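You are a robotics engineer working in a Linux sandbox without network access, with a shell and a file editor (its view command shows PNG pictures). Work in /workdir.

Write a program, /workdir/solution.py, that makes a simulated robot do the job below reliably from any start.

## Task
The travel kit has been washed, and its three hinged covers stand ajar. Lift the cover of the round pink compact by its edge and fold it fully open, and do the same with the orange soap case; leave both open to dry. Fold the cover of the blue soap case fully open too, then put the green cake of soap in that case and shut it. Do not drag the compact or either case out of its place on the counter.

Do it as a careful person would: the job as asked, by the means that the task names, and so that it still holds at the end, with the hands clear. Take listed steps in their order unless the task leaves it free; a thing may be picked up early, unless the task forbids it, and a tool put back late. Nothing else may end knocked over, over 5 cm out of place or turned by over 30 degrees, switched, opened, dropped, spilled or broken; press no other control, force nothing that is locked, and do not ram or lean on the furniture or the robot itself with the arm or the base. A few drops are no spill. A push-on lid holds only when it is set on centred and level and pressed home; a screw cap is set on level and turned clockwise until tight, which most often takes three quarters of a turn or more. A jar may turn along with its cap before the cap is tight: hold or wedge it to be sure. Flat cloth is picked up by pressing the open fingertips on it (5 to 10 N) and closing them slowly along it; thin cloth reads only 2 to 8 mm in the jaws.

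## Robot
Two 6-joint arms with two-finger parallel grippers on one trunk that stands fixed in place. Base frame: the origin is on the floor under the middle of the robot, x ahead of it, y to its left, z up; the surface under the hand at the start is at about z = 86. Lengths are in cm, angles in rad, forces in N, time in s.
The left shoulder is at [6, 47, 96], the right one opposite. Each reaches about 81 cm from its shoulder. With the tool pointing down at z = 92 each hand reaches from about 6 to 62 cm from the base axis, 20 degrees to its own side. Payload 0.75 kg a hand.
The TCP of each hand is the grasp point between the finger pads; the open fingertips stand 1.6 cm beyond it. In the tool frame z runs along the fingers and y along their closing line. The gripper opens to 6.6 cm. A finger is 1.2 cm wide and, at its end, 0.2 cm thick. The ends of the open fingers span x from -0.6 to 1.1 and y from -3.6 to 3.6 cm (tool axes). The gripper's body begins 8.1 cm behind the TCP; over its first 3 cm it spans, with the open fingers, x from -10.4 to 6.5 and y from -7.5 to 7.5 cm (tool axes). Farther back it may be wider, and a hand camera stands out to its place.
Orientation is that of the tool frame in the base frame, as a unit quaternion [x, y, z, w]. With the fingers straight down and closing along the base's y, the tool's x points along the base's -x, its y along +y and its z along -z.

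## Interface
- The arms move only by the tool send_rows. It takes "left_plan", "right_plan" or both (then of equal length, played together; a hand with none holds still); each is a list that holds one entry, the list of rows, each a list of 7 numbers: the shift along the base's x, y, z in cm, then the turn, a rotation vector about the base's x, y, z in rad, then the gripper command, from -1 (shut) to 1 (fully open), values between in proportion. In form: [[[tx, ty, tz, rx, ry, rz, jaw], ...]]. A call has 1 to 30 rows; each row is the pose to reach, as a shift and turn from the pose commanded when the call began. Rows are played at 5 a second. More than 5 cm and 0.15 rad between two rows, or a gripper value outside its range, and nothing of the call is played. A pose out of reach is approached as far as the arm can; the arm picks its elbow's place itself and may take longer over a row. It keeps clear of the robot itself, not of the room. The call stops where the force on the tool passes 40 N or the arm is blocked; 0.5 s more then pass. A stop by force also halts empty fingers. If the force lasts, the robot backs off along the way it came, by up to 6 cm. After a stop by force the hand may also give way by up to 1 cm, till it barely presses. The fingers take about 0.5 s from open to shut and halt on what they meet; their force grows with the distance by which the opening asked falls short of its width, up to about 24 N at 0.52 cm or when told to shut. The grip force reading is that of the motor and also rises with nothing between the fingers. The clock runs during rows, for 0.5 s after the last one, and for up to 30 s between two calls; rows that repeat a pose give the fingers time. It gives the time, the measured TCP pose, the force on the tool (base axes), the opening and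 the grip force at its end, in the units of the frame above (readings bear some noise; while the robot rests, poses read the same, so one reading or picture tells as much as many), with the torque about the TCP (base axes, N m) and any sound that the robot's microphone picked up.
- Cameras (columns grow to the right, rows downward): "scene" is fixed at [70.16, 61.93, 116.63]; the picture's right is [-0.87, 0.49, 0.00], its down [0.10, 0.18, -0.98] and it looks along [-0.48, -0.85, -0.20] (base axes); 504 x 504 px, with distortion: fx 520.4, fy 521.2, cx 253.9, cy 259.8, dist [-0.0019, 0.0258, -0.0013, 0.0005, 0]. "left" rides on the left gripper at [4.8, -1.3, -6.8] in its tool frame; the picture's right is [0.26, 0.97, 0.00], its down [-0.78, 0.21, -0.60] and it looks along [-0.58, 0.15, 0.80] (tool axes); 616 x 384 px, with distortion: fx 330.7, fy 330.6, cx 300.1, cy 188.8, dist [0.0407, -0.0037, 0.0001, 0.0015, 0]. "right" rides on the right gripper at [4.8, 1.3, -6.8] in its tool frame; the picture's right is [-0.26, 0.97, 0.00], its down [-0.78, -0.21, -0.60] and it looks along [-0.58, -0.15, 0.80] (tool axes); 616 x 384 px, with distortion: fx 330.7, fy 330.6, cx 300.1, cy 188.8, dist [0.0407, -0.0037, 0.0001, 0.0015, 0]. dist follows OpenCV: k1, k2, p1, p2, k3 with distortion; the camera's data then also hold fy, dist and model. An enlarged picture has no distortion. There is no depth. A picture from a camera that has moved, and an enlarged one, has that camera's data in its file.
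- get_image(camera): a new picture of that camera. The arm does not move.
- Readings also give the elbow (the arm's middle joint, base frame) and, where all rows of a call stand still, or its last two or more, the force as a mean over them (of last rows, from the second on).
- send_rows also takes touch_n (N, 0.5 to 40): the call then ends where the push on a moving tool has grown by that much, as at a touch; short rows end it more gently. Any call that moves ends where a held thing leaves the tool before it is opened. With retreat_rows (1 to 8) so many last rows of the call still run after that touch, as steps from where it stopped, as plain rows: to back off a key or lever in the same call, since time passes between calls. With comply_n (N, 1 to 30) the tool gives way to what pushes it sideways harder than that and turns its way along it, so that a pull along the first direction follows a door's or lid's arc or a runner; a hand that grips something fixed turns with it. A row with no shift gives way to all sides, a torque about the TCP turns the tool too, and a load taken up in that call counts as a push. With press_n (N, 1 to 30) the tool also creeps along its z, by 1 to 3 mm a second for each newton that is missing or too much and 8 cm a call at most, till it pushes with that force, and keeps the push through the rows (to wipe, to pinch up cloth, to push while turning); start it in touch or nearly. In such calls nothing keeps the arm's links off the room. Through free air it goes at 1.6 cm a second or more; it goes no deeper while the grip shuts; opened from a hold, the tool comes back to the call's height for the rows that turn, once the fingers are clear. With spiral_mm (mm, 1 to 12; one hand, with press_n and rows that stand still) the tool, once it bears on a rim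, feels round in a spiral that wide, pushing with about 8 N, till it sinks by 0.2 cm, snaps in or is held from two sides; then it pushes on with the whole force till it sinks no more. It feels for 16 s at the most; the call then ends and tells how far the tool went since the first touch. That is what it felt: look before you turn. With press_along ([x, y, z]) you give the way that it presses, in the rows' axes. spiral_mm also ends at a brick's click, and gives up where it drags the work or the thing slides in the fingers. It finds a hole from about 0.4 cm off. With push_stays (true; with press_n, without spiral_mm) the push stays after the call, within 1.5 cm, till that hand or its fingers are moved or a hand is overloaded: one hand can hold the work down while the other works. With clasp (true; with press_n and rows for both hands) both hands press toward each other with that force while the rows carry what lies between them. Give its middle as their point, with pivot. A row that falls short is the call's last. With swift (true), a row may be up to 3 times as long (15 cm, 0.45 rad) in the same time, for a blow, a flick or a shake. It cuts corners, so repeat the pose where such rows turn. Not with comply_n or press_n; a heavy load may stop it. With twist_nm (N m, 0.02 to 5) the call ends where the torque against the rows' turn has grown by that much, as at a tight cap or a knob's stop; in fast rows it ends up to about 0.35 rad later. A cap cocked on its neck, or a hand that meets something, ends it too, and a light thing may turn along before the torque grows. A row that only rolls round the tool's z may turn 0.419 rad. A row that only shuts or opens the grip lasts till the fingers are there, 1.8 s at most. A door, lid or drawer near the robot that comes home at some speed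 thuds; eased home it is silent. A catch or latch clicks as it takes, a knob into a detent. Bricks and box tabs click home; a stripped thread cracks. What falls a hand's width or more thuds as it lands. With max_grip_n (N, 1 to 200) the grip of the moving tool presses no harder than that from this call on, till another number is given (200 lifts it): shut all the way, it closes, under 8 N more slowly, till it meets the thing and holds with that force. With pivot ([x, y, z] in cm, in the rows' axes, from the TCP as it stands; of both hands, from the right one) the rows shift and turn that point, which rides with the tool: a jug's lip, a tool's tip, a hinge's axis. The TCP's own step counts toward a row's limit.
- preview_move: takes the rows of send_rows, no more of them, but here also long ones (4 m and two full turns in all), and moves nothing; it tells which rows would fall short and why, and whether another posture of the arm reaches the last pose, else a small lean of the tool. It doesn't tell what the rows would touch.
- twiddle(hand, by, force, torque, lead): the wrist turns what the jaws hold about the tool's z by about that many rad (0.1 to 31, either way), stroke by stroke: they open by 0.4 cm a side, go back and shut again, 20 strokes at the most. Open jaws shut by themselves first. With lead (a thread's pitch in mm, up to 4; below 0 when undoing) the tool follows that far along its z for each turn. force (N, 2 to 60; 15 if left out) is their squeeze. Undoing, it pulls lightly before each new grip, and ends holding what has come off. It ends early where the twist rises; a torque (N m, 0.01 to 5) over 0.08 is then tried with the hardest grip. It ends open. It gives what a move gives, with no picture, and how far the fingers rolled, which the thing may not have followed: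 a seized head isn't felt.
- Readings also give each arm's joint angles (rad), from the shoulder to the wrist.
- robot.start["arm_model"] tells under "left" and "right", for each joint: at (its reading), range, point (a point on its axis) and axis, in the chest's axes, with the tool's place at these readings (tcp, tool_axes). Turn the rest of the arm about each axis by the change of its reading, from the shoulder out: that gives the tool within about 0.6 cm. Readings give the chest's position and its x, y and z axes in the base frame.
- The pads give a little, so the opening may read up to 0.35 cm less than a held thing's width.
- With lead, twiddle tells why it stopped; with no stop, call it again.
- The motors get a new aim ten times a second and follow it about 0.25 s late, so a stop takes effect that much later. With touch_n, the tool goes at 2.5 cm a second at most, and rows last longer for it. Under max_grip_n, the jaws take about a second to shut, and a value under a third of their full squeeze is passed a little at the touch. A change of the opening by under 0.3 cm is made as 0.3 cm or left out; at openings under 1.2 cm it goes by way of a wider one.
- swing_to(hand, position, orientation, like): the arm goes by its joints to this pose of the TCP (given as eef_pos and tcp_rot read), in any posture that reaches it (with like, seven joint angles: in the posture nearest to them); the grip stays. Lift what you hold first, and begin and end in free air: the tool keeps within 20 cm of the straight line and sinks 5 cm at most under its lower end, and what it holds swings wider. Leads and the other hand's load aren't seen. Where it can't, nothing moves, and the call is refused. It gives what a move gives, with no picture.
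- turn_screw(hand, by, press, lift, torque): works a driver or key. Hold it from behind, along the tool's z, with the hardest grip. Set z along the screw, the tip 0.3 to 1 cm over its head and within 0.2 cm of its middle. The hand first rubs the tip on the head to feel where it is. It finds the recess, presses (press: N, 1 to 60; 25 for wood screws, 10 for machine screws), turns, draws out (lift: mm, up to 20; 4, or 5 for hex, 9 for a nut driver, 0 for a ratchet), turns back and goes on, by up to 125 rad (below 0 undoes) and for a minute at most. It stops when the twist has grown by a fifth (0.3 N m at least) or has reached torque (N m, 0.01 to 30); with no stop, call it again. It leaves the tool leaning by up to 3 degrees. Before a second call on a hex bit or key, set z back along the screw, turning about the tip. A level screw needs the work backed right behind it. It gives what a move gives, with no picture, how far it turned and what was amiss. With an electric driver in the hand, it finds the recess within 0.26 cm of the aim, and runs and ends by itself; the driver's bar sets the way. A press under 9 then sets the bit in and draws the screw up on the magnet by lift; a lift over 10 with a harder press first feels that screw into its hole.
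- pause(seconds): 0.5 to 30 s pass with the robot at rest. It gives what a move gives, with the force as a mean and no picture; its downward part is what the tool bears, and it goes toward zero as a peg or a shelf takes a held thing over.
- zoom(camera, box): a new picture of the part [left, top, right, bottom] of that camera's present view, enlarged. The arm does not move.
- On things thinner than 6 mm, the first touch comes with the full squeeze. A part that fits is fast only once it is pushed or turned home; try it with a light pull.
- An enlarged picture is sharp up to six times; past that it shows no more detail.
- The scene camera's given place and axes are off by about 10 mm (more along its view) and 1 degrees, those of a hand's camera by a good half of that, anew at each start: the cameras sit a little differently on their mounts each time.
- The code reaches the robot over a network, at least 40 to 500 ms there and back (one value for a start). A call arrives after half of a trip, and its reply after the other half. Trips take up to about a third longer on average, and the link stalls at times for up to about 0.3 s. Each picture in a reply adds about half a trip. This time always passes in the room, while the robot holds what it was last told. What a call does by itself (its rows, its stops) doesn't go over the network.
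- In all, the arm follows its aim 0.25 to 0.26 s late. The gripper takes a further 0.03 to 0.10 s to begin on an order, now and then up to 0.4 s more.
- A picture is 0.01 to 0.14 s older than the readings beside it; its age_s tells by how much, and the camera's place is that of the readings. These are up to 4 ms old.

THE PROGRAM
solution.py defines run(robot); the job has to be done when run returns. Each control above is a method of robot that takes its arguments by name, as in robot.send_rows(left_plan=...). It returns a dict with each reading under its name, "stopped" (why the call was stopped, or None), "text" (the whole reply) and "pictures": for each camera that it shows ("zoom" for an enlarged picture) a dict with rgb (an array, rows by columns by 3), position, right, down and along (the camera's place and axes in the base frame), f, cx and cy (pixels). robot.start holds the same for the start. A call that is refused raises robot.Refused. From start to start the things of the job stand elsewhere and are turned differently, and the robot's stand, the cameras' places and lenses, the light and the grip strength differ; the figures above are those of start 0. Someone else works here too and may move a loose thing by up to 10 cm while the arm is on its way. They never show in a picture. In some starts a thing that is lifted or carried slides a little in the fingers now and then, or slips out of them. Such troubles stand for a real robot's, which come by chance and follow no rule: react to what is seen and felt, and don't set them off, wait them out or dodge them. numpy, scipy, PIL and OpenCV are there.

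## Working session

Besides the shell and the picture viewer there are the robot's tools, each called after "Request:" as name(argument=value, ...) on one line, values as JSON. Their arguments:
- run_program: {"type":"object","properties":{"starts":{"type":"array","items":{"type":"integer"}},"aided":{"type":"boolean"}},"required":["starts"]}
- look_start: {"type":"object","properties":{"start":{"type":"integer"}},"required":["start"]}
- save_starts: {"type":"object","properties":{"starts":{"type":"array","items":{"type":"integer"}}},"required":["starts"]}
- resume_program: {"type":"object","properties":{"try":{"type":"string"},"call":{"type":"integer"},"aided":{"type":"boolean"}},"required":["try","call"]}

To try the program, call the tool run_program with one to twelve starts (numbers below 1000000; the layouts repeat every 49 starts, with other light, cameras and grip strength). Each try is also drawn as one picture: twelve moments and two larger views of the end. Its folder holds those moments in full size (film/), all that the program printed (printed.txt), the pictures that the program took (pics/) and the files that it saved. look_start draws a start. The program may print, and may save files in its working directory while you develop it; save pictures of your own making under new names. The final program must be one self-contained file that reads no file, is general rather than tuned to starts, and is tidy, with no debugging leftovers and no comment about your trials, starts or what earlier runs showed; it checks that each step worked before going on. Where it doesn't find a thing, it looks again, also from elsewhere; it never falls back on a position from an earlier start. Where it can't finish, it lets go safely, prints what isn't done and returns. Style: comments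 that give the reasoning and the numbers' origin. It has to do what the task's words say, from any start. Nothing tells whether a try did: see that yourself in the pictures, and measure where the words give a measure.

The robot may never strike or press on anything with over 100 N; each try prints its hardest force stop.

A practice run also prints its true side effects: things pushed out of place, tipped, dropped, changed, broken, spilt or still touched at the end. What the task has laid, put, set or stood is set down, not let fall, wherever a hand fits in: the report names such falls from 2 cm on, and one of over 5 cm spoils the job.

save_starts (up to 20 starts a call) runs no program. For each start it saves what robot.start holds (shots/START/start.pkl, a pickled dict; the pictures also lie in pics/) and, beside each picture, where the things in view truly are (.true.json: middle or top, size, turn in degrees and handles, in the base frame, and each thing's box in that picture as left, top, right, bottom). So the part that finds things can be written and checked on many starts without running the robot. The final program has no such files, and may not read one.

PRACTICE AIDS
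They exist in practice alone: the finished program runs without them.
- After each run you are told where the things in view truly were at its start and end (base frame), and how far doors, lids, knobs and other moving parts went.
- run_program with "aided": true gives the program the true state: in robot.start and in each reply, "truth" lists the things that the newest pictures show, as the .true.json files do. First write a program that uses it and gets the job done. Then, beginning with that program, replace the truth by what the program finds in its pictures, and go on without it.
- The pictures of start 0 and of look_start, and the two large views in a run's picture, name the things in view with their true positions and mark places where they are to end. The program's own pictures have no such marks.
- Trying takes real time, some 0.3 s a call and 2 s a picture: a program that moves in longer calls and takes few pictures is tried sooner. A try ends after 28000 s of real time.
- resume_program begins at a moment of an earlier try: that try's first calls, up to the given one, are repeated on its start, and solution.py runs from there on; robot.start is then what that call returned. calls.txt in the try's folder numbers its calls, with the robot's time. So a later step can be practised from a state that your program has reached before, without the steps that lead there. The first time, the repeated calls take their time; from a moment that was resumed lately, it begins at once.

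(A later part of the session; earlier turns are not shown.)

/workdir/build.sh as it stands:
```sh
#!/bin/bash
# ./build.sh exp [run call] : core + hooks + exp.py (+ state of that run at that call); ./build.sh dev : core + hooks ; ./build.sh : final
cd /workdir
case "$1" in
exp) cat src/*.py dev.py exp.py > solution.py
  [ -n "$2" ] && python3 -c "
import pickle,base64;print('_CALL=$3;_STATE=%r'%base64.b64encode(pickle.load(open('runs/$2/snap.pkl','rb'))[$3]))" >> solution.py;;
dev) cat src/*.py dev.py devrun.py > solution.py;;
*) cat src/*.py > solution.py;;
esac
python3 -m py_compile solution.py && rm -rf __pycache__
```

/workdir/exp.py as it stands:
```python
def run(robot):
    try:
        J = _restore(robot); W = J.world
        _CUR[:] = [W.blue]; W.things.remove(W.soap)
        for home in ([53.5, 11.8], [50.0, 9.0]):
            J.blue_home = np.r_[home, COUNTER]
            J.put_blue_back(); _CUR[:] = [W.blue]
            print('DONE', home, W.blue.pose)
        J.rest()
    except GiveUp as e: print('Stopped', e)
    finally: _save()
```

```bash
cd /workdir && cat src/50_arm.py
```

```text
# ---------------------------------------------------------------- moving an arm

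SAFE_ROOM = 3.0  # clearance wanted on the way; the hand's place is known to about half a centimetre
STRETCHED = CRANK + 0.8  # an elbow angle under which friction alone can read as 40 N
STOP_SAG = np.array([0, 0.6, 0.55, 0, 0, 0]) * DEG  # how far the joints sink below their command after a stop
COMPLIANCE = np.repeat([0.115, 0.27], 3) * DEG / 100  # of the joints, in rad for each N cm, from force readings


class Blocked(Exception):
    """A move was refused, or stopped before its end."""


def joint_lag(q):
    """Where friction and weight leave each joint (rad off its command) after it has moved
    backward (first row) and forward (second row). Fitted to readings; it grows with the lever (cm)."""
    forearm = FOREARM * np.sin(q[1] + q[2])
    hand = forward("right", np.r_[0, q[1:]])[1][0, 2]
    reach, lever = UPPER_ARM * np.sin(q[1] + CRANK) + forearm + 4 * hand, forearm + 6 * hand
    return np.array([[0.15, 0.056 * reach, 0.03 * lever - 0.1, 0.1, 0.11 + 0.29 * hand, 0.1],
                     [-0.2, 0.008 * reach, 0.012 * lever - 0.48, -0.1, -0.14, -0.2]]) * DEG


def between(postures, step=0.1, parts=None):
    """Postures along the way through these: at most `step` rad apart, or so many for each leg."""
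    return np.vstack([np.linspace(a, b, (parts or int(np.abs(b - a).max() / step) + 1) + 1)[1:]
                      for a, b in zip(postures, postures[1:])])


class Arm:
    """Moves one arm along paths of joint readings, commanding ahead by each joint's lag."""

    def __init__(self, robot, world, side):
        self.robot, self.world, self.side = robot, world, side
        self.clicked = False  # whether a catch was heard
        self.read(robot.start)
        self.opening = FULL_GAP  # as commanded
        self.command = self.aim = self.q
        self.forwards = np.zeros(6, int)  # the way that each joint last moved
        self.extra_lag = np.zeros((2, 6))
        self.in_step = False  # whether self.command is what the robot holds
        # High in front of the own shoulder, out of the other arm's way.
        self.parked = inverse(side, shoulder(side) + [22, 0, 19], about_y(np.pi))

    def read(self, reply):
        self.reply = reply
        self.clicked |= "heard: click" in reply.get("text", "")
        self.q = np.delete(reply[self.side + "_joint angles"], 2)  # the third reading is a dummy
        self.gap = reply[self.side + "_finger_gap"]

    def call(self, control, **arguments):
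        try:
            self.read(getattr(self.robot, control)(**arguments))
        except self.robot.Refused as refusal:
            self.aim = self.q
            raise Blocked(refusal) from refusal

    def pose(self, q=None):
        return self.world.tool_pose(self.side, self.q if q is None else q)

    def joints(self, place, tool):
        return self.world.joints(self.side, place, tool)

    def leaning(self, place, tool, force):
        """The joint aims at which the hand, borne at this pose, presses down with this force."""
        q = self.joints(place, tool)
        levers = np.array([self.pose(q + nudge)[0][2] - place[2] for nudge in np.eye(6) * 1e-4]) / 1e-4
        return q - COMPLIANCE * levers * force

    def room(self, postures, opening=FULL_GAP, but=()):
        """The least clearances of the hand and forearm: from the things, from clutter and from the
        counter. The fingers are let 2 cm nearer to the counter than the hand's body."""
        points, lowest = [], np.inf
        for q in postures:
            place, tool = self.pose(q)
            forearm = about_z(SIDES[self.side] * q[0]) @ about_y(q[1] + q[2])
            points += [hand_points(opening) @ tool.T + place, FOREARM_END @ forearm.T + place - WRIST_TO_TCP * tool[:, 2]]
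            lowest = min(lowest, points[-2][-len(HAND_BODY):, 2].min(), points[-2][:, 2].min() + 2)
        return np.r_[self.world.clearance(np.vstack(points), but), lowest - COUNTER - 0.5]

    def send(self, steps, **options):
        """Play (joint command, opening) steps. The robot takes rows relative to its last command."""
        stops = 0
        while steps:
            commands = [self.command] + [q for q, _ in steps]
            steps = [(q, opening) for last, (goal, opening) in zip(commands, steps)
                     for q in np.linspace(last, goal, self.rows_between(last, goal, 4.5) + 1)[1:]]
            place, tool = forward(self.side, self.command)
            rows = []
            for q, opening in steps[:18]:  # 18 rows turn the tool by well under half a turn
                to_place, to_tool = forward(self.side, q)
                rows.append([*(to_place - place), *turn_vector(to_tool @ tool.T), 2 * opening / FULL_GAP - 1])
            self.call("send_rows", **{self.side + "_plan": [np.array(rows).tolist()]}, **options)
            if not self.reply["stopped"]:
                (self.command, self.opening), steps = steps[len(rows) - 1], steps[len(rows):]
                continue
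            self.command, self.in_step, stops = self.q - STOP_SAG, False, stops + 1
            row = re.search(r"row (\d+).*passed its limit", self.reply["stopped"])
            if not row or self.q[2] > STRETCHED or stops > 6:
                self.aim = self.q
                raise Blocked(self.reply["stopped"])
            steps = steps[int(row[1]) - 1:]  # only friction: the move goes on

    def rows_between(self, q0, q1, pace):
        """Rows needed at `pace` cm a row; a row may turn the tool by 0.15 rad at most."""
        place0, tool0 = forward(self.side, q0)
        place1, tool1 = forward(self.side, q0 + (q1 - q0) / 100)
        return max(1, int(np.ceil(max(100 * np.linalg.norm(place1 - place0) / pace, np.abs(q1 - q0).max() / 0.15,
                                      100 * np.linalg.norm(turn_vector(tool1 @ tool0.T)) / 0.11))))

    def follow(self, path, pace=3.0, hold=1, touching=False, openings=None, **options):
        """Go through these postures. If openings are given, the fingers take each before its move."""
        steps, opening = [(self.command, self.opening)], self.opening
        for k, goal in enumerate(path):
            if openings and openings[k] != opening:
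                opening = openings[k]
                steps.append((steps[-1][0], opening))
            count = max(self.rows_between(self.aim, goal, pace), self.rows_between(goal, self.aim, pace))
            self.forwards = np.where(np.abs(goal - self.aim) > 0.03 * DEG, goal > self.aim, self.forwards).astype(int)
            steps += [(aim - (joint_lag(aim) + self.extra_lag)[self.forwards, range(6)], opening)
                      for aim in np.linspace(self.aim, goal, count + 1)[1:]]
            self.aim = goal
        self.send(steps[1:] + steps[-1:] * hold, **options)
        if not touching:  # each move ends about 1 mm off by chance, so the lag is learnt slowly
            self.extra_lag[self.forwards, range(6)] += 0.15 * np.clip(self.q - self.aim, -0.4 * DEG, 0.4 * DEG)

    def line(self, place, tool, pace=1.5, **options):
        """Move the TCP straight to a pose."""
        start, start_tool = self.pose(self.aim)
        swing = turn_vector(tool @ start_tool.T)
        count = int(max(np.linalg.norm(place - start) / 1.5, np.linalg.norm(swing) / 0.1)) + 1
        path = [self.joints(start + share * (place - start), turn(share * swing) @ start_tool)
                for share in np.arange(1, count + 1) / count]
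        if joint_margin(np.array(path)) < -0.12:
            raise Blocked("a straight move leaves the arm's reach")
        self.follow(path, pace=pace, **options)

    def settle(self, tolerance=0.25):
        """Correct what is left between the aim and the readings."""
        goal = self.aim
        for _ in range(2):
            if np.linalg.norm(forward(self.side, self.q)[0] - forward(self.side, goal)[0]) < tolerance:
                break
            self.aim = self.q
            self.follow([goal])

    def set_opening(self, opening, **options):
        if opening != self.opening or options:
            self.send([(self.command, opening)] * 3, **options)

    def withdraw(self, opening):
        """Let go of whatever the fingers hold or bear on, and back off along them."""
        self.set_opening(opening, max_grip_n=200)
        place, tool = self.pose(self.aim)
        self.follow([self.joints(place - step * tool[:, 2] + 0.2 * UP, tool) for step in (1.5, 3, 4.5)], pace=1.5)

    def get_in_step(self):
        """Only a swing gives the robot an absolute command; a short one upward is harmless."""
        q = np.clip(self.q - [0, 0.05, 0, 0, 0, 0], JOINT_LOW - 0.1, JOINT_HIGH + 0.05)
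        place, tool = forward(self.side, q)
        self.call("swing_to", hand=self.side, position=place.tolist(), like=np.insert(q, 2, 0).tolist(),
                  orientation=Rotation.from_matrix(tool).as_quat().tolist())
        self.command, self.aim, self.in_step = q, self.q, not self.reply["stopped"]

    def retreats(self, q):
        """Postures ever farther back from this one: along the fingers and up, then with the shoulder
        and elbow drawn in."""
        place, tool = self.pose(q)
        for back, up in ((0, 0), (3, 0), (3, 3), (0, 5)):
            near = self.joints(place - back * tool[:, 2] + up * UP, tool)
            yield near if joint_margin(near) > 0 and np.abs(near - q).max() < 0.8 else q
        for share, lift in ((0.3, 0), (0.3, 0.2), (0.6, 0), (0.6, 0.3), (1, 0), (1, 0.3)):
            yield q + (share * (self.parked - q) - [0, lift, 0, 0, 0, 0]) * [0, 1, 1, 0, 0, 0]

    def route(self, start, goal, opening):
        """The shortest of some ways between two postures that has as much room as its ends, or else
        the one with most room. Room from the things counts most, for theirs is measured exactly."""
        wanted = np.clip(self.room([start, goal], opening) - 0.2, 0.2, SAFE_ROOM)
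        routes = []
        for corners in zip(self.retreats(start), self.retreats(goal)):
            route = [start, *corners, goal] if routes else [start, goal]
            lacking = np.maximum(wanted - self.room(between(route, 0.04), opening), 0)
            routes.append(([3, 1, 1] @ (lacking / np.maximum(wanted, 1)) ** 2, route))
            if not lacking.any():
                break
        return min(routes, key=lambda entry: entry[0])[1]

    def travel(self, goal, pace=3.0):
        if not self.in_step:
            self.get_in_step()
        self.follow(between(self.route(self.aim, goal, self.opening), 0.4), pace=pace, hold=2)

    def look(self):
        picture = self.robot.get_image(camera=self.side)["pictures"][self.side]
        view = View(picture, self.side, FULL_GAP if self.opening == FULL_GAP else self.gap)
        self.world.set_camera(view)
        return view

    def viewpoint(self, target, distance, tool, up=0.08):
        """The posture for seeing `target` between the open fingers, `up` rad over the picture's middle."""
        offset, mount = camera_mount(self.side)
        return self.joints(target - tool @ (offset + distance * unit(mount @ [0, -up, 1])), tool)

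    def overhead(self, target, distance, swing=0.0):
        """A posture for seeing a spot from above, from the shoulder's side turned by `swing`."""
        heading = np.arctan2(*(target - shoulder(self.side))[1::-1]) + swing
        for lean in np.array([-8, 0, 8, 16, 24, 32]) * DEG:
            q = self.viewpoint(target, distance, about_z(heading) @ about_y(np.pi - lean))
            if joint_margin(q) > 0 and q[2] > STRETCHED - 0.1 and min(self.room([q])) > 1:
                return q
        return None

    def views_of(self, spots):
        """Pictures from above of those (place, distance, swing) that the arm can get to see."""
        views = []
        for spot in spots:
            q = self.overhead(*spot)
            if q is not None:
                self.travel(q)
                self.set_opening(FULL_GAP)
                views.append(self.look())
        return views

    def lookout(self, thing, near, opening):
        """A posture for a close picture of a thing, with its cost. Best is one that differs little
        from the posture `near`, so that the arm errs alike in both, and from where the hand has a
        free way to it with this opening."""
        tool, target = self.pose(near)[1], thing.frame()[0] + 3.5 * UP
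        upright = unit(np.cross(tool[:, 2], -UP) + 1e-6 * tool[:, 1])
        there = np.minimum(self.room([near], opening), SAFE_ROOM)
        found = [(1.0, self.overhead(target, 27))]
        for distance, steeper in product((21, 25, 30), (0, 0.3, 0.6, 0.9, -0.3)):
            q = self.viewpoint(target, distance, turn(steeper * upright) @ tool, up=0.17)
            # Seen from under 35 degrees, a thing stands before clutter that may be of its colour.
            steep = unit(self.world.camera_pose(self.side, q)[0] - target)[2] > np.sin(35 * DEG)
            if steep and joint_margin(q) > 0 and np.abs(q - near).max() < 1.5 and q[2] > STRETCHED - 0.15:
                room = np.minimum(self.room([q]), self.room(between([q, near], 0.06), opening))
                if min(room - np.minimum(there, 1.5)) > -0.3:
                    found.append((shortfall(min(room - there) + SAFE_ROOM, SAFE_ROOM) + 0.02 * len(found), q))
                if min(room - there) > -0.2:
                    break
        return min((f for f in found if f[1] is not None), key=lambda f: f[0], default=(np.inf, None))

    def park(self):
        self.travel(self.parked)
```

```bash
cd /workdir && cat dev.py devrun.py probe.py hist.py; cat lg.py | head -40; ls runs/064_start427; ls runs/064_start427/pics | head -80 | tr '\n' ' '
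```

```text
# ======== development hooks
import pickle as _pk, time as _time
import builtins as _bi
_F = open('dev.log', 'w')
def print(*a):
    _bi.print(*a, file=_F, flush=True)
    if str(a[0]).startswith('Stopped'): _bi.print(*a)
np.set_printoptions(precision=2, suppress=True, linewidth=200)
_CUR = []; _LOG = []; _ALL = []; _VIEWS = []; _T = {}; _N = [0]; _VERB = [False]; _JOB = []
def _truth_of(th):
    if th.pose is None or not _T.get('t'): return None
    nb = {Case: 'soap case', Compact: 'powder compact', Soap: 'cake of soap'}[th.shape]
    nl = {Case: 'soap case lid', Compact: 'compact lid', Soap: None}[th.shape]
    bs = [t for t in _T['t'] if t['name'] == nb]
    if not bs: return None
    b = min(bs, key=lambda t: np.hypot(*(np.array(t['centre'][:2]) - th.pose[:2])))
    ls = [t for t in _T['t'] if t['name'] == nl]
    a = min(ls, key=lambda t: np.linalg.norm(np.array(t['pivot']) - b['centre']))['now'] if ls else 0
    return [*b['centre'], b['yaw'], b['tilt'], a]
def _merge(new):
    old = _T.get('t') or []
    key = lambda t: np.array(t.get('pivot', t['centre'])[:2])
    keep = []
    for o in old:
        same = [n for n in new if n['name'] == o['name']]
        if not same or (o['name'].startswith('soap case') and len(same) < 2 and np.linalg.norm(key(same[0]) - key(o)) > 10.5): keep.append(o)
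    _T['t'] = list(new) + keep
class _Robot:
    def __init__(s, r): s.r = r; s.start = r.start; s.Refused = r.Refused; _T['t'] = r.start.get('truth')
    def __getattr__(s, n):
        def call(**k):
            r = getattr(s.r, n)(**k); _N[0] += 1
            if r.get('truth'): _merge(r['truth'])
            _ALL.append((_N[0], n, r.get('time_s'), r.get('truth')))
            if n == 'get_image': _T['pic'] = r['pictures'][k['camera']]
            if r.get('stopped'): print('  #%d STOP' % _N[0], r['stopped'])
            snd = [l for l in r['text'].split('\n') if 'sound' in l.lower() or 'heard' in l.lower()]
            if snd: snd.append(r.get('heard'))
            if snd: print('  #%d' % _N[0], snd)
            return r
        return call
_follow = Arm.follow
def _f(s, path, *a, **k):
    try: _follow(s, path, *a, **k)
    finally:
        _LOG.append((_N[0], s.side, s.aim.copy(), s.command.copy(), s.q.copy(), s.forwards.copy(), k.get('touching', False), s.extra_lag.copy(), s.reply[s.side + '_wrist_force'], s.reply[s.side + '_moment']))
        if _VERB[0] or _CUR:
            e = forward(s.side, s.q)[0] - forward(s.side, s.aim)[0]
            print('#%d e%s' % (_N[0], np.round(e * 10).astype(int)), 'gap %.1f/%.1f' % (s.gap, s.opening), 'F%s' % np.round(s.reply[s.side + '_wrist_force']).astype(int), 'g%.0f' % s.reply[s.side + '_gripper_force'], *[' '.join('%g' % v for v in _truth_of(t) or []) + ' |' for t in _VERB[0] or _CUR])
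Arm.follow = _f
_look = Arm.look
def _l(s):
    v = _look(s); v.n = _N[0]; _VIEWS.append(dict(n=_N[0], side=s.side, gap=v.gap, pic={**_T['pic'], 'rgb': None}, truth=_T['t'], state=s.world.state.copy(), poses=[t.pose for t in s.world.things])); v.rgb = _T['pic']['rgb']; v.k = len(_VIEWS) - 1
    return v
Arm.look = _l
_track = World.track
def _t(s, view, th, *a, **k):
    before = th.pose.copy(); f = _track(s, view, th, *a, **k)
    if view.k >= 8:
        print(' #%d %s %d' % (view.n, 'entry' if k else 'view', view.k), th.name[4:], 'q %.2f seen %.2f' % (f.quality, f.seen) if f else 'LOST', 'est', np.r_[th.pose[:2], th.pose[2:] / DEG - [90, 0]], 'chg', f.change[:3] if f else '', 'true', _truth_of(th))
        im = np.ascontiguousarray(view.rgb[..., ::-1]); o, h = th.frame()
        for u in view.pixels(view.outline([x @ h.T + o for x in th.solids(th.pose[3])])[0]):
            if abs(u).max() < 2000: cv2.circle(im, tuple(np.round(u).astype(int)), 1, (0, 255, 255), -1)
        cv2.imwrite('ov%02d_%s.jpg' % (view.k, th.name.split()[1]), im)
    return f
World.track = _t
def _save():
    _pk.dump((_LOG, _VIEWS), open('log.pkl', 'wb')); _pk.dump(_ALL, open('all.pkl', 'wb'))
def _overlay(view, solids, tag):
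    im = np.ascontiguousarray(view.rgb[..., ::-1])
    for u in view.pixels(view.outline(solids)[0]):
        if abs(u).max() < 2000: cv2.circle(im, tuple(np.round(u).astype(int)), 1, (0, 255, 255), -1)
    cv2.imwrite('ov%02d_%s.jpg' % (view.k, tag), im)
_SNAP = {}
def _snap():
    J = _JOB[0]; W = J.world
    _SNAP[_N[0]] = _pk.dumps((W.state, W.spread, [t.pose for t in W.things], [{k: v for k, v in a.__dict__.items() if k not in ('robot', 'world', 'reply')} for a in J.arms], None if J.working is None else J.working.side, _T['t']))
    _pk.dump(_SNAP, open('snap.pkl', 'wb'))
_measure = Job.measure
def _m(s, *a, **k):
    r = _measure(s, *a, **k); _snap(); return r
Job.measure = _m
def _restore(robot):
    import base64
    r = _Robot(robot); st, sp, poses, arms, w, _T['t'] = _pk.loads(base64.b64decode(_STATE)); _N[0] = _CALL
    class R: start = {s + '_joint angles': [0] * 7 for s in SIDES} | {s + '_finger_gap': 0 for s in SIDES}
    J = Job(R); _JOB.append(J); J.world.state, J.world.spread = st, sp; _VIEWS.extend([None] * 50)
    for t, p in zip(J.world.things, poses): t.pose = p
    for a, d in zip(J.arms, arms):
        a.__dict__.update(d); a.robot = r
        if a.side == w: J.working = a
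    return J
_fit = Fit.__init__
def _fi(s, view, *a): _fit(s, view, *a); _T['fit'] = s; _T['fitview'] = view
Fit.__init__ = _fi
_sih = Job.soap_in_hand
def _sih2(J, arm, grip):
    r = _sih(J, arm, grip); fit, view, tool = _T['fit'], _T['fitview'], arm.pose()[1]
    print(' #%d in hand %d q %.2f seen %.2f' % (view.n, view.k, fit.quality, fit.seen), fit.change[:3] @ tool, fit.change[3:6] @ tool / DEG); _overlay(view, fit.solids, 'hand'); return r
Job.soap_in_hand = _sih2
def _bl(s, *a): Exception.__init__(s, *a); print('blocked', *a)
Blocked.__init__ = _bl
_sic = World.soap_in_case
def _sic2(s, view): r = _sic(s, view); print("soap in case", r); return r
World.soap_in_case = _sic2
exec_info = {}
_sp = spread_poses
def spread_poses(shape, stroke, flank, upper, bearing):
    P = _sp(shape, stroke, flank, upper, bearing)
    for p in P: exec_info[id(p[0])] = (STROKES[shape].index(stroke), flank, upper, round(bearing / DEG))
    return P
def _info(arm, thing, poses):
    Q = np.array([arm.joints(p, t) for p, t, _, _ in thing.placed(poses)])
    room = np.min([arm.room([q], p[2], [thing]) for q, p in zip(Q, poses)], 0)
    return (*exec_info.get(id(poses[1][0]), (-1, 0, poses[1][2], np.arccos(-poses[1][1][2, 2]) / DEG)), Q[:, 2].min() - CRANK, np.abs(np.diff(Q[1:-1], axis=0)).max(), room[0], room[1])
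_bp = best_plan
def best_plan(arms, thing, choices):
    arm, lookout, poses = r = _bp(arms, thing, choices)
    print('plan', thing.name[4:], arm.side, np.round(_info(arm, thing, poses), 2)); return r
_pls = plan_soap
def plan_soap(world, *a):
    r = _pls(world, *a)
    if r is None: print('no hold'); return r
    carry = r[0]
    print('plan soap', carry.arm.side, 'cost %.2f' % carry.cost, 'direct' if carry.target is world.blue else carry.target.pose[:2]); return r
_mc = Job.move_cover
def _mc2(s, th, g):
    _CUR[:] = [th]; _mc(s, th, g); _CUR[:] = []
Job.move_cover = _mc2
_ps = Job.move_soap
def _ps2(s, *a, **k): _CUR[:] = [s.world.soap, s.world.blue]; return _ps(s, *a, **k)
Job.move_soap = _ps2
_lo = Job.leave_open
def _lo2(s): _CUR[:] = []; _lo(s)
Job.leave_open = _lo2
_run = run; _init = Job.__init__
def _i(s, r): _init(s, r); _JOB.append(s)
Job.__init__ = _i
def run(robot):
    try: _run(_Robot(robot))
    finally: _save()
def run(robot):
    s = robot.start
    print('stopped', s.get('stopped'))
    print({k: v for k, v in s.items() if k.startswith('right') and 'elbow' not in k})
    print(s.get('text', '')[:500])
    for t in s.get('truth') or []:
        if 'soap' in t['name']: print(t['name'], t['centre'], t.get('yaw'), t.get('tilt'), t.get('now'))
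"""hist.py RUNDIR : every change of the true poses, by call"""
import pickle,sys,glob,numpy as np
d=glob.glob('runs/'+sys.argv[1])[0];A=pickle.load(open(d+'/all.pkl','rb'));last={}
lo,hi=(int(sys.argv[2]),int(sys.argv[3])) if len(sys.argv)>3 else (0,9999)
want=sys.argv[4] if len(sys.argv)>4 else ''
for n,f,t,T in A:
    for o in T or []:
        nm=o['name']
        if not any(k in nm for k in('soap','compact')): continue
        p=np.array(o.get('pivot',o['centre']));ks=[k for k in last if k[0]==nm]
        k=min(ks,key=lambda k:np.linalg.norm(last[k][0]-p),default=None)
        if k is None or (nm.startswith('soap case') and len(ks)<2 and np.linalg.norm(last[k][0]-p)>6): k=(nm,len(ks));last[k]=(p,o);continue
        p0,o0=last[k]
        if np.linalg.norm(p-p0)>0.45 or abs(o.get('now',0)-o0.get('now',0))>2 or abs((o.get('yaw',0)-o0.get('yaw',0)+180)%360-180)>3:
            if lo<=n<=hi and want in nm: print(n,f,t,k,o0['centre'],o0.get('now',o0.get('yaw')),'>',o['centre'],o.get('now',o.get('yaw')))
            last[k]=(p,o)
"""lg.py RUN [from to] [-a]: dev.log with only those moves in which the truth changed"""
import sys,re
a=[x for x in sys.argv[1:] if x!='-a']; lo,hi=(int(a[1]),int(a[2])) if len(a)>1 else (0,9999)
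last=None;n=0
for l in open('runs/%s/dev.log'%a[0]):
    l=l.rstrip(); m=re.match(r'\s*#(\d+)',l)
    if m: n=int(m[1])
    if not lo<=n<=hi: continue
    if l.startswith('#'):
        t=re.sub(r'.* g\d+ ?','',l)
        if t==last and '-a' not in sys.argv: continue
        last=t
        if '-a' not in sys.argv: l=re.sub(r' F\[.*\] g\d+','',l)
    print(re.sub(r'\s+',' ',l).replace('[ ','[').replace('.0,',',').replace(', ',' ')[:170])
calls.txt
film
film.png
pics
printed.txt
solution.py
000_left.json 000_left.png 000_right.json 000_right.png 000_scene.json 000_scene.png 009_left.json 009_left.png 012_left.json 012_left.png 014_left.json 014_left.png 017_left.json 017_left.png 021_right.json 021_right.png 023_right.json 023_right.png 026_right.json 026_right.png 028_right.json 028_right.png 032_right.json 032_right.png 036_right.json 036_right.png 055_right.json 055_right.png 064_left.json 064_left.png 067_left.json 067_left.png 084_left.json 084_left.png 090_left.json 090_left.png 093_left.json 093_left.png 108_left.json 108_left.png 111_left.json 111_left.png 113_left.json 113_left.png 115_left.json 115_left.png 121_right.json 121_right.png 123_right.json 123_right.png 128_left.json 128_left.png 130_left.json 130_left.png 132_left.json 132_left.png 134_left.json 134_left.png 138_right.json 138_right.png 140_right.json 140_right.png 142_right.json 142_right.png 145_right.json 145_right.png 
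```

```bash
cd /workdir && sed -n 44,120p runs/064_start427/calls.txt | cut -c1-170
```

```text
44 115.0 s send_rows
45 119.8 s send_rows
46 124.4 s send_rows
47 128.0 s send_rows
48 128.6 s get_image
49 130.9 s send_rows
50 134.1 s send_rows
51 134.7 s get_image
52 136.6 s send_rows
53 138.6 s send_rows
54 140.1 s send_rows
55 141.5 s send_rows
56 146.9 s send_rows
57 149.3 s send_rows
58 151.3 s send_rows
59 153.3 s send_rows
60 155.0 s send_rows
61 156.8 s send_rows
62 158.8 s send_rows
63 161.0 s send_rows
64 163.0 s send_rows
65 163.4 s get_image
66 170.5 s send_rows
67 175.1 s send_rows
68 178.2 s send_rows
69 178.7 s get_image
70 180.7 s send_rows
71 183.3 s send_rows
72 183.7 s get_image
73 185.6 s send_rows
74 187.6 s send_rows
75 188.9 s send_rows
76 190.2 s send_rows
77 211.6 s send_rows
78 218.1 s send_rows
79 220.1 s send_rows
80 222.0 s send_rows
81 223.8 s send_rows
82 226.1 s send_rows
83 232.4 s send_rows
84 232.9 s get_image
85 236.6 s send_rows
86 237.0 s get_image
87 239.9 s send_rows
88 240.4 s get_image
89 244.5 s send_rows
90 245.0 s get_image
91 250.5 s send_rows
92 251.7 s send_rows
93 256.4 s send_rows
94 257.7 s send_rows
95 258.1 s get_image
96 260.9 s send_rows
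97 261.4 s get_image
98 267.7 s send_rows
99 269.3 s send_rows
100 272.1 s send_rows
101 272.6 s get_image
102 275.0 s send_rows
103 275.5 s get_image
104 278.4 s send_rows
105 279.0 s get_image
106 281.7 s send_rows
107 282.1 s get_image
108 285.6 s send_rows
109 288.2 s send_rows
110 288.7 s get_image
111 291.1 s send_rows
112 291.6 s get_image
113 294.4 s send_rows
114 294.8 s get_image
115 297.6 s send_rows
116 298.1 s get_image
117 308.1 s send_rows
```

```bash
cd /workdir && cp -r src src_bak_1231a && ./build.sh dev && cat mont.py | head -20
```

```text
import sys,cv2,numpy as np
def mont(files,cols,scale=1.0,out='v/m.png',labels=None):
    ims=[cv2.imread(f) if isinstance(f,str) else f for f in files]
    ims=[cv2.resize(i,None,fx=scale,fy=scale,interpolation=cv2.INTER_AREA if scale<1 else cv2.INTER_CUBIC) for i in ims]
    h=max(i.shape[0] for i in ims);w=max(i.shape[1] for i in ims)
    rows=(len(ims)+cols-1)//cols
    M=np.zeros((rows*h,cols*w,3),np.uint8)
    for k,i in enumerate(ims):
        r,c=divmod(k,cols);M[r*h:r*h+i.shape[0],c*w:c*w+i.shape[1]]=i
        if labels: cv2.putText(M,str(labels[k]),(c*w+3,r*h+14),0,0.5,(0,0,255),2)
    cv2.imwrite(out,M)
if __name__=='__main__':
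    mont(sys.argv[4:],int(sys.argv[2]),float(sys.argv[3]),sys.argv[1])
```

Request:
run_program(starts=[427,417], aided=true)

```text
start 427: the program ran to its end; ended at 556 s after 223 calls; force stops 0; side effects: none; picture: runs/065_start427/film.png
truly, at the start (base frame, cm): compact lid middle [34.3, -25.0, 90.0], turned to 50.0 degrees (shut 0.0, open 125.0); soap case lid middle [41.3, -3.8, 91.5], turned to 29.8 degrees (shut 0.0, open 130.0); soap case lid middle [23.5, 8.0, 91.5], turned to 29.9 degrees (shut 0.0, open 130.0); cake of soap middle [31.3, -15.2, 87.3], turned -82.0 degrees; soap case middle [40.8, -3.3, 87.6], turned -136.0 degrees; soap case middle [22.8, 8.0, 87.6], turned -90.0 degrees; powder compact middle [32.8, -25.0, 86.5], turned -90.0 degrees; press stud middle [51.6, 16.5, 86.7], turned -96.0 degrees; press stud middle [51.5, 19.2, 86.7], turned -100.0 degrees; press stud middle [51.8, 21.8, 86.7], turned -88.0 degrees; press stud middle [54.1, 16.6, 86.7], turned -91.0 degrees; stud tray middle [53.9, 18.0, 86.7], turned -90.0 degrees; press stud middle [54.1, 19.4, 86.7], turned -100.0 degrees; press stud middle [54.2, 21.9, 86.7], turned -99.0 degrees; tailor chalk middle [49.9, 30.9, 86.3], turned 20.0 degrees; dosing cup middle [52.7, -34.0, 89.0], turned 0.0 degrees
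truly, at the end (base frame, cm): compact lid middle [38.5, -25.2, 89.8], turned to 124.9 degrees (shut 0.0, open 125.0); soap case lid middle [40.9, -3.5, 89.8], turned to -0.0 degrees (shut 0.0, open 130.0); soap case lid middle [29.0, 7.6, 91.6], turned to 130.0 degrees (shut 0.0, open 130.0); cake of soap middle [41.0, -3.5, 87.7], turned -138.0 degrees; soap case middle [40.9, -3.5, 87.6], turned -137.0 degrees; measuring jug middle [42.7, -50.0, 93.2], turned -60.0 degrees; thimble middle [48.9, 45.0, 87.1], turned 0.0 degrees; thread spool middle [50.9, 39.0, 88.6], turned 0.0 degrees; powder compact middle [32.8, -25.0, 86.5], turned -92.0 degrees; leather tab middle [51.9, 55.0, 86.2], turned -86.0 degrees; folded glasses middle [39.7, -72.0, 88.1], turned -85.0 degrees; dosing cup middle [52.7, -34.0, 89.0], turned 0.0 degrees; tailor chalk middle [49.9, 30.9, 86.3], turned 20.0 degrees; thread spool middle [58.9, 40.0, 88.6], turned 0.0 degrees; leather tab middle [58.9, 56.0, 86.2], turned -86.0 degrees; bobbin middle [58.9, 33.0, 86.6], turned 0.0 degrees
truly, parts that move: compact lid turns from 0 (shut) to 125 (open) degrees: 50 at the start, 49.9 to 125 on the way, 124.9 at the end; soap case lid turns from 0 (shut) to 130 (open) degrees: 29.8 at the start, 29.8 to 130 on the way, 130 at the end; soap case lid turns from 0 (shut) to 130 (open) degrees: 29.9 at the start, 29.8 to 29.9 on the way, 29.8 at the end; platform top drawer slides from 0 (shut) to 346 (open) mm: 0 at the start, 0 to 0 on the way, 0 at the end; soap case lid turns from 0 (shut) to 130 (open) degrees: 52.9 at the start, 52.9 to 52.9 on the way, 52.9 at the end; soap case lid turns from 0 (shut) to 130 (open) degrees: 60.5 at the start, 60.5 to 69.5 on the way, 69.5 at the end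; soap case lid turns from 0 (shut) to 130 (open) degrees: 69.8 at the start, 69.8 to 130 on the way, 130 at the end; soap case lid turns from 0 (shut) to 130 (open) degrees: 69.8 at the start, 69.8 to 69.8 on the way, 69.8 at the end

start 417: the program ran to its end; ended at 91 s after 43 calls; force stops 0; side effects: none; picture: runs/065_start417/film.png
truly, at the start (base frame, cm): compact lid middle [46.5, -14.0, 90.0], turned to 50.0 degrees (shut 0.0, open 125.0); soap case lid middle [56.1, 0.8, 91.5], turned to 29.8 degrees (shut 0.0, open 130.0); soap case lid middle [35.7, 19.0, 91.5], turned to 29.8 degrees (shut 0.0, open 130.0); cake of soap middle [38.4, -1.1, 87.3], turned 120.0 degrees; soap case middle [56.4, 1.4, 87.6], turned 153.0 degrees; soap case middle [35.0, 19.0, 87.6], turned -90.0 degrees; folded glasses middle [51.9, -61.0, 88.1], turned -85.0 degrees; silver bangle middle [52.9, -77.0, 86.6], turned 0.0 degrees; press stud middle [51.6, 31.5, 86.7], turned -96.0 degrees; press stud middle [51.5, 34.2, 86.7], turned -100.0 degrees; press stud middle [54.1, 31.6, 86.7], turned -91.0 degrees; stud tray middle [53.9, 33.0, 86.7], turned -90.0 degrees; press stud middle [54.1, 34.4, 86.7], turned -100.0 degrees; soaking bowl middle [56.9, -95.0, 90.0], turned -90.0 degrees; cleaner start button middle [67.3, -80.0, 88.6], slid to -0.0 (shut 0.0, open 0.3); powder compact middle [45.0, -14.0, 86.5], turned -90.0 degrees
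truly, at the end (base frame, cm): compact lid middle [50.8, -13.5, 89.8], turned to 125.0 degrees (shut 0.0, open 125.0); soap case lid middle [56.1, 0.8, 91.5], turned to 29.8 degrees (shut 0.0, open 130.0); soap case lid middle [35.7, 19.0, 91.5], turned to 29.8 degrees (shut 0.0, open 130.0); cake of soap middle [38.4, -1.1, 87.3], turned 120.0 degrees; soap case middle [56.4, 1.4, 87.6], turned 153.0 degrees; measuring jug middle [54.9, -39.1, 93.2], turned -60.0 degrees; thread spool middle [50.9, 54.0, 88.6], turned 0.0 degrees; tailor chalk middle [49.9, 45.9, 86.3], turned 20.0 degrees; folded glasses middle [51.9, -61.0, 88.1], turned -85.0 degrees; press stud middle [51.6, 31.5, 86.7], turned -96.0 degrees; soap case middle [35.0, 19.0, 87.6], turned -90.0 degrees; stud tray middle [53.9, 33.0, 86.7], turned -90.0 degrees; thread spool middle [58.9, 55.0, 88.6], turned 0.0 degrees; bobbin middle [58.9, 48.0, 86.6], turned 0.0 degrees
truly, parts that move: compact lid turns from 0 (shut) to 125 (open) degrees: 50 at the start, 49.9 to 125 on the way, 125 at the end; soap case lid turns from 0 (shut) to 130 (open) degrees: 29.8 at the start, 29.8 to 29.8 on the way, 29.8 at the end; soap case lid turns from 0 (shut) to 130 (open) degrees: 29.8 at the start, 29.8 to 29.8 on the way, 29.8 at the end; cleaner start button slides from 0 (shut) to 3 (open) mm: -0 at the start, -0 to -0 on the way, -0 at the end; platform top drawer slides from 0 (shut) to 346 (open) mm: 0 at the start, 0 to 0 on the way, 0 at the end; platform third drawer slides from 0 (shut) to 346 (open) mm: 0 at the start, 0 to 0 on the way, 0 at the end; peg jaw turns from 0 (shut) to 22 (open) degrees: -0 at the start, -0 to -0 on the way, -0 at the end
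Stopped: no hand can get at the orange case. Not done: opening the orange case, opening the blue case, putting the soap in, shutting the blue case, checking the open covers, checking the blue case's place.
```

```bash
cd /workdir && cp solution_060.py solution.py; python3 lg.py 065_start417; echo ------; python3 lg.py 065_start427 44 110 -a
```

```text
plan pink compact right [0. -1. -1. 62. 1.63 0.29 10.99 2.91]
#23 e[2 -2 0] gap 6.6/6.6 45 -14 86.5 -90 0 50 |
 #24 view 8 pink compact q 0.78 seen 1.00 est [44.83 -14.15 -91.55 49.08] chg [-0.33 -0.67 -0.21] true [45 -14 86.5 -90 0 50.0]
 #27 entry 9 pink compact q 0.77 seen 0.79 est [44.75 -14.18 -91.34 50.11] chg [-0.03 -0.1 0.07] true [45 -14 86.5 -90 0 50.0]
#31 e[5 1 9] gap 0.0/0.0 45 -14 86.5 -90 0 49.9 |
#33 e[3 2 10] gap 5.0/5.1 44.9 -13.9 86.5 -87 0 103.3 |
#34 e[4 3 11] gap 5.4/5.5 44.9 -13.9 86.5 -87 0 117.4 |
#35 e[3 3 11] gap 5.8/5.8 44.9 -13.9 86.5 -87 1 125 |
#36 e[2 -2 1] gap 5.4/5.4 45.1 -13.9 86.5 -86 0 125 |
 #41 view 10 pink compact q 0.76 seen 1.00 est [44.86 -14.22 -87.01 124.42] chg [0.03 -0.02 0.13] true [45.1 -13.9 86.5 -86 0 125.0]
Stopped: no hand can get at the orange case. Not done: opening the orange case opening the blue case putting the soap in shutting the blue case checking the open covers c
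#43 e[1 0 -1] gap 6.6/6.6 35 19 87.6 -90 0 29.8 |
------
#44 e[0 2 1] gap 6.6/6.6 F[2 1 -7] g0 22.8 8 87.6 -90 0 29.9 |
#47 e[-2 0 0] gap 6.6/6.6 F[1 1 5] g0 22.8 8 87.6 -90 0 29.9 |
 #48 view 11 orange case q 0.98 seen 1.00 est [23.32 8.22 -89.73 30.01] chg [-0.49 0.04 -0.23] true [22.8 8 87.6 -90 0 29.9]
#50 e[0 -1 2] gap 0.0/0.0 F[-2 7 4] g21 22.8 8 87.6 -90 0 29.9 |
 #51 entry 12 orange case q 0.97 seen 0.33 est [23.33 8.23 -89.78 30.21] chg [0.01 0.03 -0.03] true [22.8 8 87.6 -90 0 29.9]
#52 e[0 0 2] gap 0.0/0.0 F[-2 11 3] g20 22.8 8 87.6 -90 0 29.9 |
#53 e[0 1 -1] gap 0.0/0.0 F[-3 11 4] g20 22.8 8 87.6 -90 0 29.9 |
#54 e[1 -3 5] gap 0.0/0.0 F[-2 -2 12] g21 22.8 8 87.6 -90 0 29.8 |
#55 e[2 -2 5] gap 0.0/0.0 F[-1 -4 13] g20 22.8 8 87.6 -90 0 29.8 |
#57 e[0 -3 7] gap 3.9/4.0 F[-3 -1 -1] g0 22.6 7.8 87.8 -91 5 60.5 |
#58 e[0 -3 7] gap 4.3/4.4 F[-3 -2 0] g0 22.6 7.9 87.8 -91 5 65.3 |
#59 e[0 -4 7] gap 4.7/4.7 F[-2 0 -2] g0 22.6 7.9 87.8 -91 5 69.5 |
#60 e[1 0 1] gap 4.3/4.3 F[2 0 -6] g0 22.6 7.9 87.6 -91 0 69.8 |
#62 e[-1 2 -1] gap 0.0/0.0 F[1 -14 -5] g22 22.6 7.9 87.6 -91 0 69.8 |
#63 e[-1 0 1] gap 0.0/0.0 F[0 7 -1] g22 22.6 7.9 87.6 -91 0 69.8 |
 #65 view 13 orange case q 0.93 seen 1.00 est [23.15 8.09 -90.58 70.39] chg [0.01 -0.01 0.04] true [22.6 7.9 87.6 -91 0 69.8]
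plan orange case left [6. 1. 1. 14. 1.75 0.12 13.52 2.96]
#68 e[1 -1 2] gap 6.6/6.6 F[1 -1 5] g0 22.6 7.9 87.6 -91 0 69.8 |
 #69 view 14 orange case q 0.84 seen 1.00 est [23.12 8.16 -90.25 70.13] chg [-0.02 0.15 0.01] true [22.6 7.9 87.6 -91 0 69.8]
#71 e[-1 0 0] gap 2.8/2.8 F[0 0 6] g0 22.6 7.9 87.6 -91 0 69.8 |
 #72 entry 15 orange case q 0.72 seen 0.50 est [23.21 8.22 -90.01 69.54] chg [0.1 0.03 -0.15] true [22.6 7.9 87.6 -91 0 69.8]
#73 e[2 2 0] gap 2.8/2.8 F[-1 9 2] g0 22.6 7.9 87.6 -91 0 69.8 |
#74 e[-1 1 0] gap 2.8/2.8 F[-3 9 4] g0 22.6 7.9 87.6 -91 0 69.8 |
#75 e[1 -2 8] gap 2.7/2.8 F[0 -3 15] g0 22.6 7.9 87.6 -91 0 69.8 |
#76 e[0 -2 7] gap 2.8/2.8 F[-2 -2 -2] g0 22.5 7.9 87.8 -91 4 69.8 |
#78 e[2 -1 7] gap 5.3/5.4 F[-1 0 -2] g0 22.4 8 87.6 -90 0 130 |
#79 e[1 -3 9] gap 5.6/5.7 F[-3 2 -1] g0 22.6 7.9 87.7 -90 1 130 |
#80 e[2 -5 12] gap 5.8/6.1 F[-6 8 17] g0 23 7.7 87.8 -91 3 130 |
#81 e[1 -2 4] gap 5.4/5.4 F[0 0 -7] g0 23.1 7.6 87.8 -90 4 130 |
#83 e[0 -1 0] gap 0.0/0.0 F[1 0 -10] g20 22.9 7.6 87.6 -90 0 130 |
#84 e[1 1 -1] gap 0.0/0.0 F[2 -15 -1] g20 22.9 7.6 87.6 -90 0 130 |
#87 e[1 0 0] gap 6.6/6.6 F[-5 13 -12] g0 22.9 7.6 87.6 -90 0 130 |
#89 e[0 0 0] gap 6.6/6.6 F[1 -2 7] g0 22.9 7.6 87.6 -90 0 130 |
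#91 e[0 0 0] gap 6.6/6.6 F[6 -15 5] g0 22.9 7.6 87.6 -90 0 130 |
 #88 view 17 orange case q 0.92 seen 1.00 est [23.3 7.89 -90.19 130.67] chg [-0.03 0.03 0.11] true [22.9 7.6 87.6 -90 0 130.0]
 #90 view 18 orange case q 0.89 seen 1.00 est [23.34 7.88 -90.2 130.19] chg [0.05 0.06 0.07] true [22.9 7.6 87.6 -90 0 130.0]
 #92 view 19 orange case q 0.85 seen 0.84 est [23.33 7.93 -90.09 130.22] chg [0.02 0.08 0.12] true [22.9 7.6 87.6 -90 0 130.0]
#93 e[-1 0 2] gap 6.6/6.6 F[2 -15 3] g0 22.9 7.6 87.6 -90 0 130 |
plan blue case left [1. 1. -1. 41. 1.29 0.27 3.05 8.16]
#95 e[1 0 -1] gap 6.6/6.6 F[2 -1 7] g0 40.8 -3.3 87.6 -136 0 29.8 |
 #96 view 20 blue case q 0.96 seen 1.00 est [41.37 -2.96 224.53 29.69] chg [0.03 0.03 -0.01] true [40.8 -3.3 87.6 -136 0 29.8]
#98 e[-1 1 -2] gap 0.0/0.0 F[2 -2 5] g20 40.8 -3.3 87.6 -136 0 29.8 |
 #99 entry 21 blue case q 0.97 seen 0.32 est [41.38 -2.97 224.58 29.58] chg [0.01 -0.01 -0.02] true [40.8 -3.3 87.6 -136 0 29.8]
#100 e[1 -1 0] gap 0.0/0.0 F[-4 4 3] g20 40.8 -3.3 87.6 -136 0 29.8 |
#101 e[0 0 0] gap 0.0/0.0 F[-11 12 4] g20 40.8 -3.3 87.6 -136 0 29.8 |
#102 e[3 -3 13] gap 0.0/0.0 F[8 -2 17] g20 40.8 -3.3 87.6 -136 0 29.8 |
#103 e[2 -2 13] gap 0.0/0.0 F[4 -3 -3] g20 40.8 -3.3 87.7 -136 2 29.8 |
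#105 e[3 -1 12] gap 3.8/4.0 F[-11 11 9] g0 40.9 -3.1 87.6 -136 0 58.4 |
#106 e[4 -2 13] gap 4.2/4.4 F[-12 10 11] g0 40.9 -3.2 87.6 -136 0 62.7 |
#107 e[4 -2 14] gap 4.6/4.7 F[-12 10 10] g0 40.9 -3.2 87.6 -136 0 67.1 |
#108 e[1 -1 2] gap 4.2/4.2 F[4 -2 -8] g0 40.8 -3.2 87.6 -136 0 67.1 |
#110 e[0 2 -2] gap 0.0/0.0 F[14 -13 -5] g20 40.8 -3.2 87.6 -136 0 67.1 |
```

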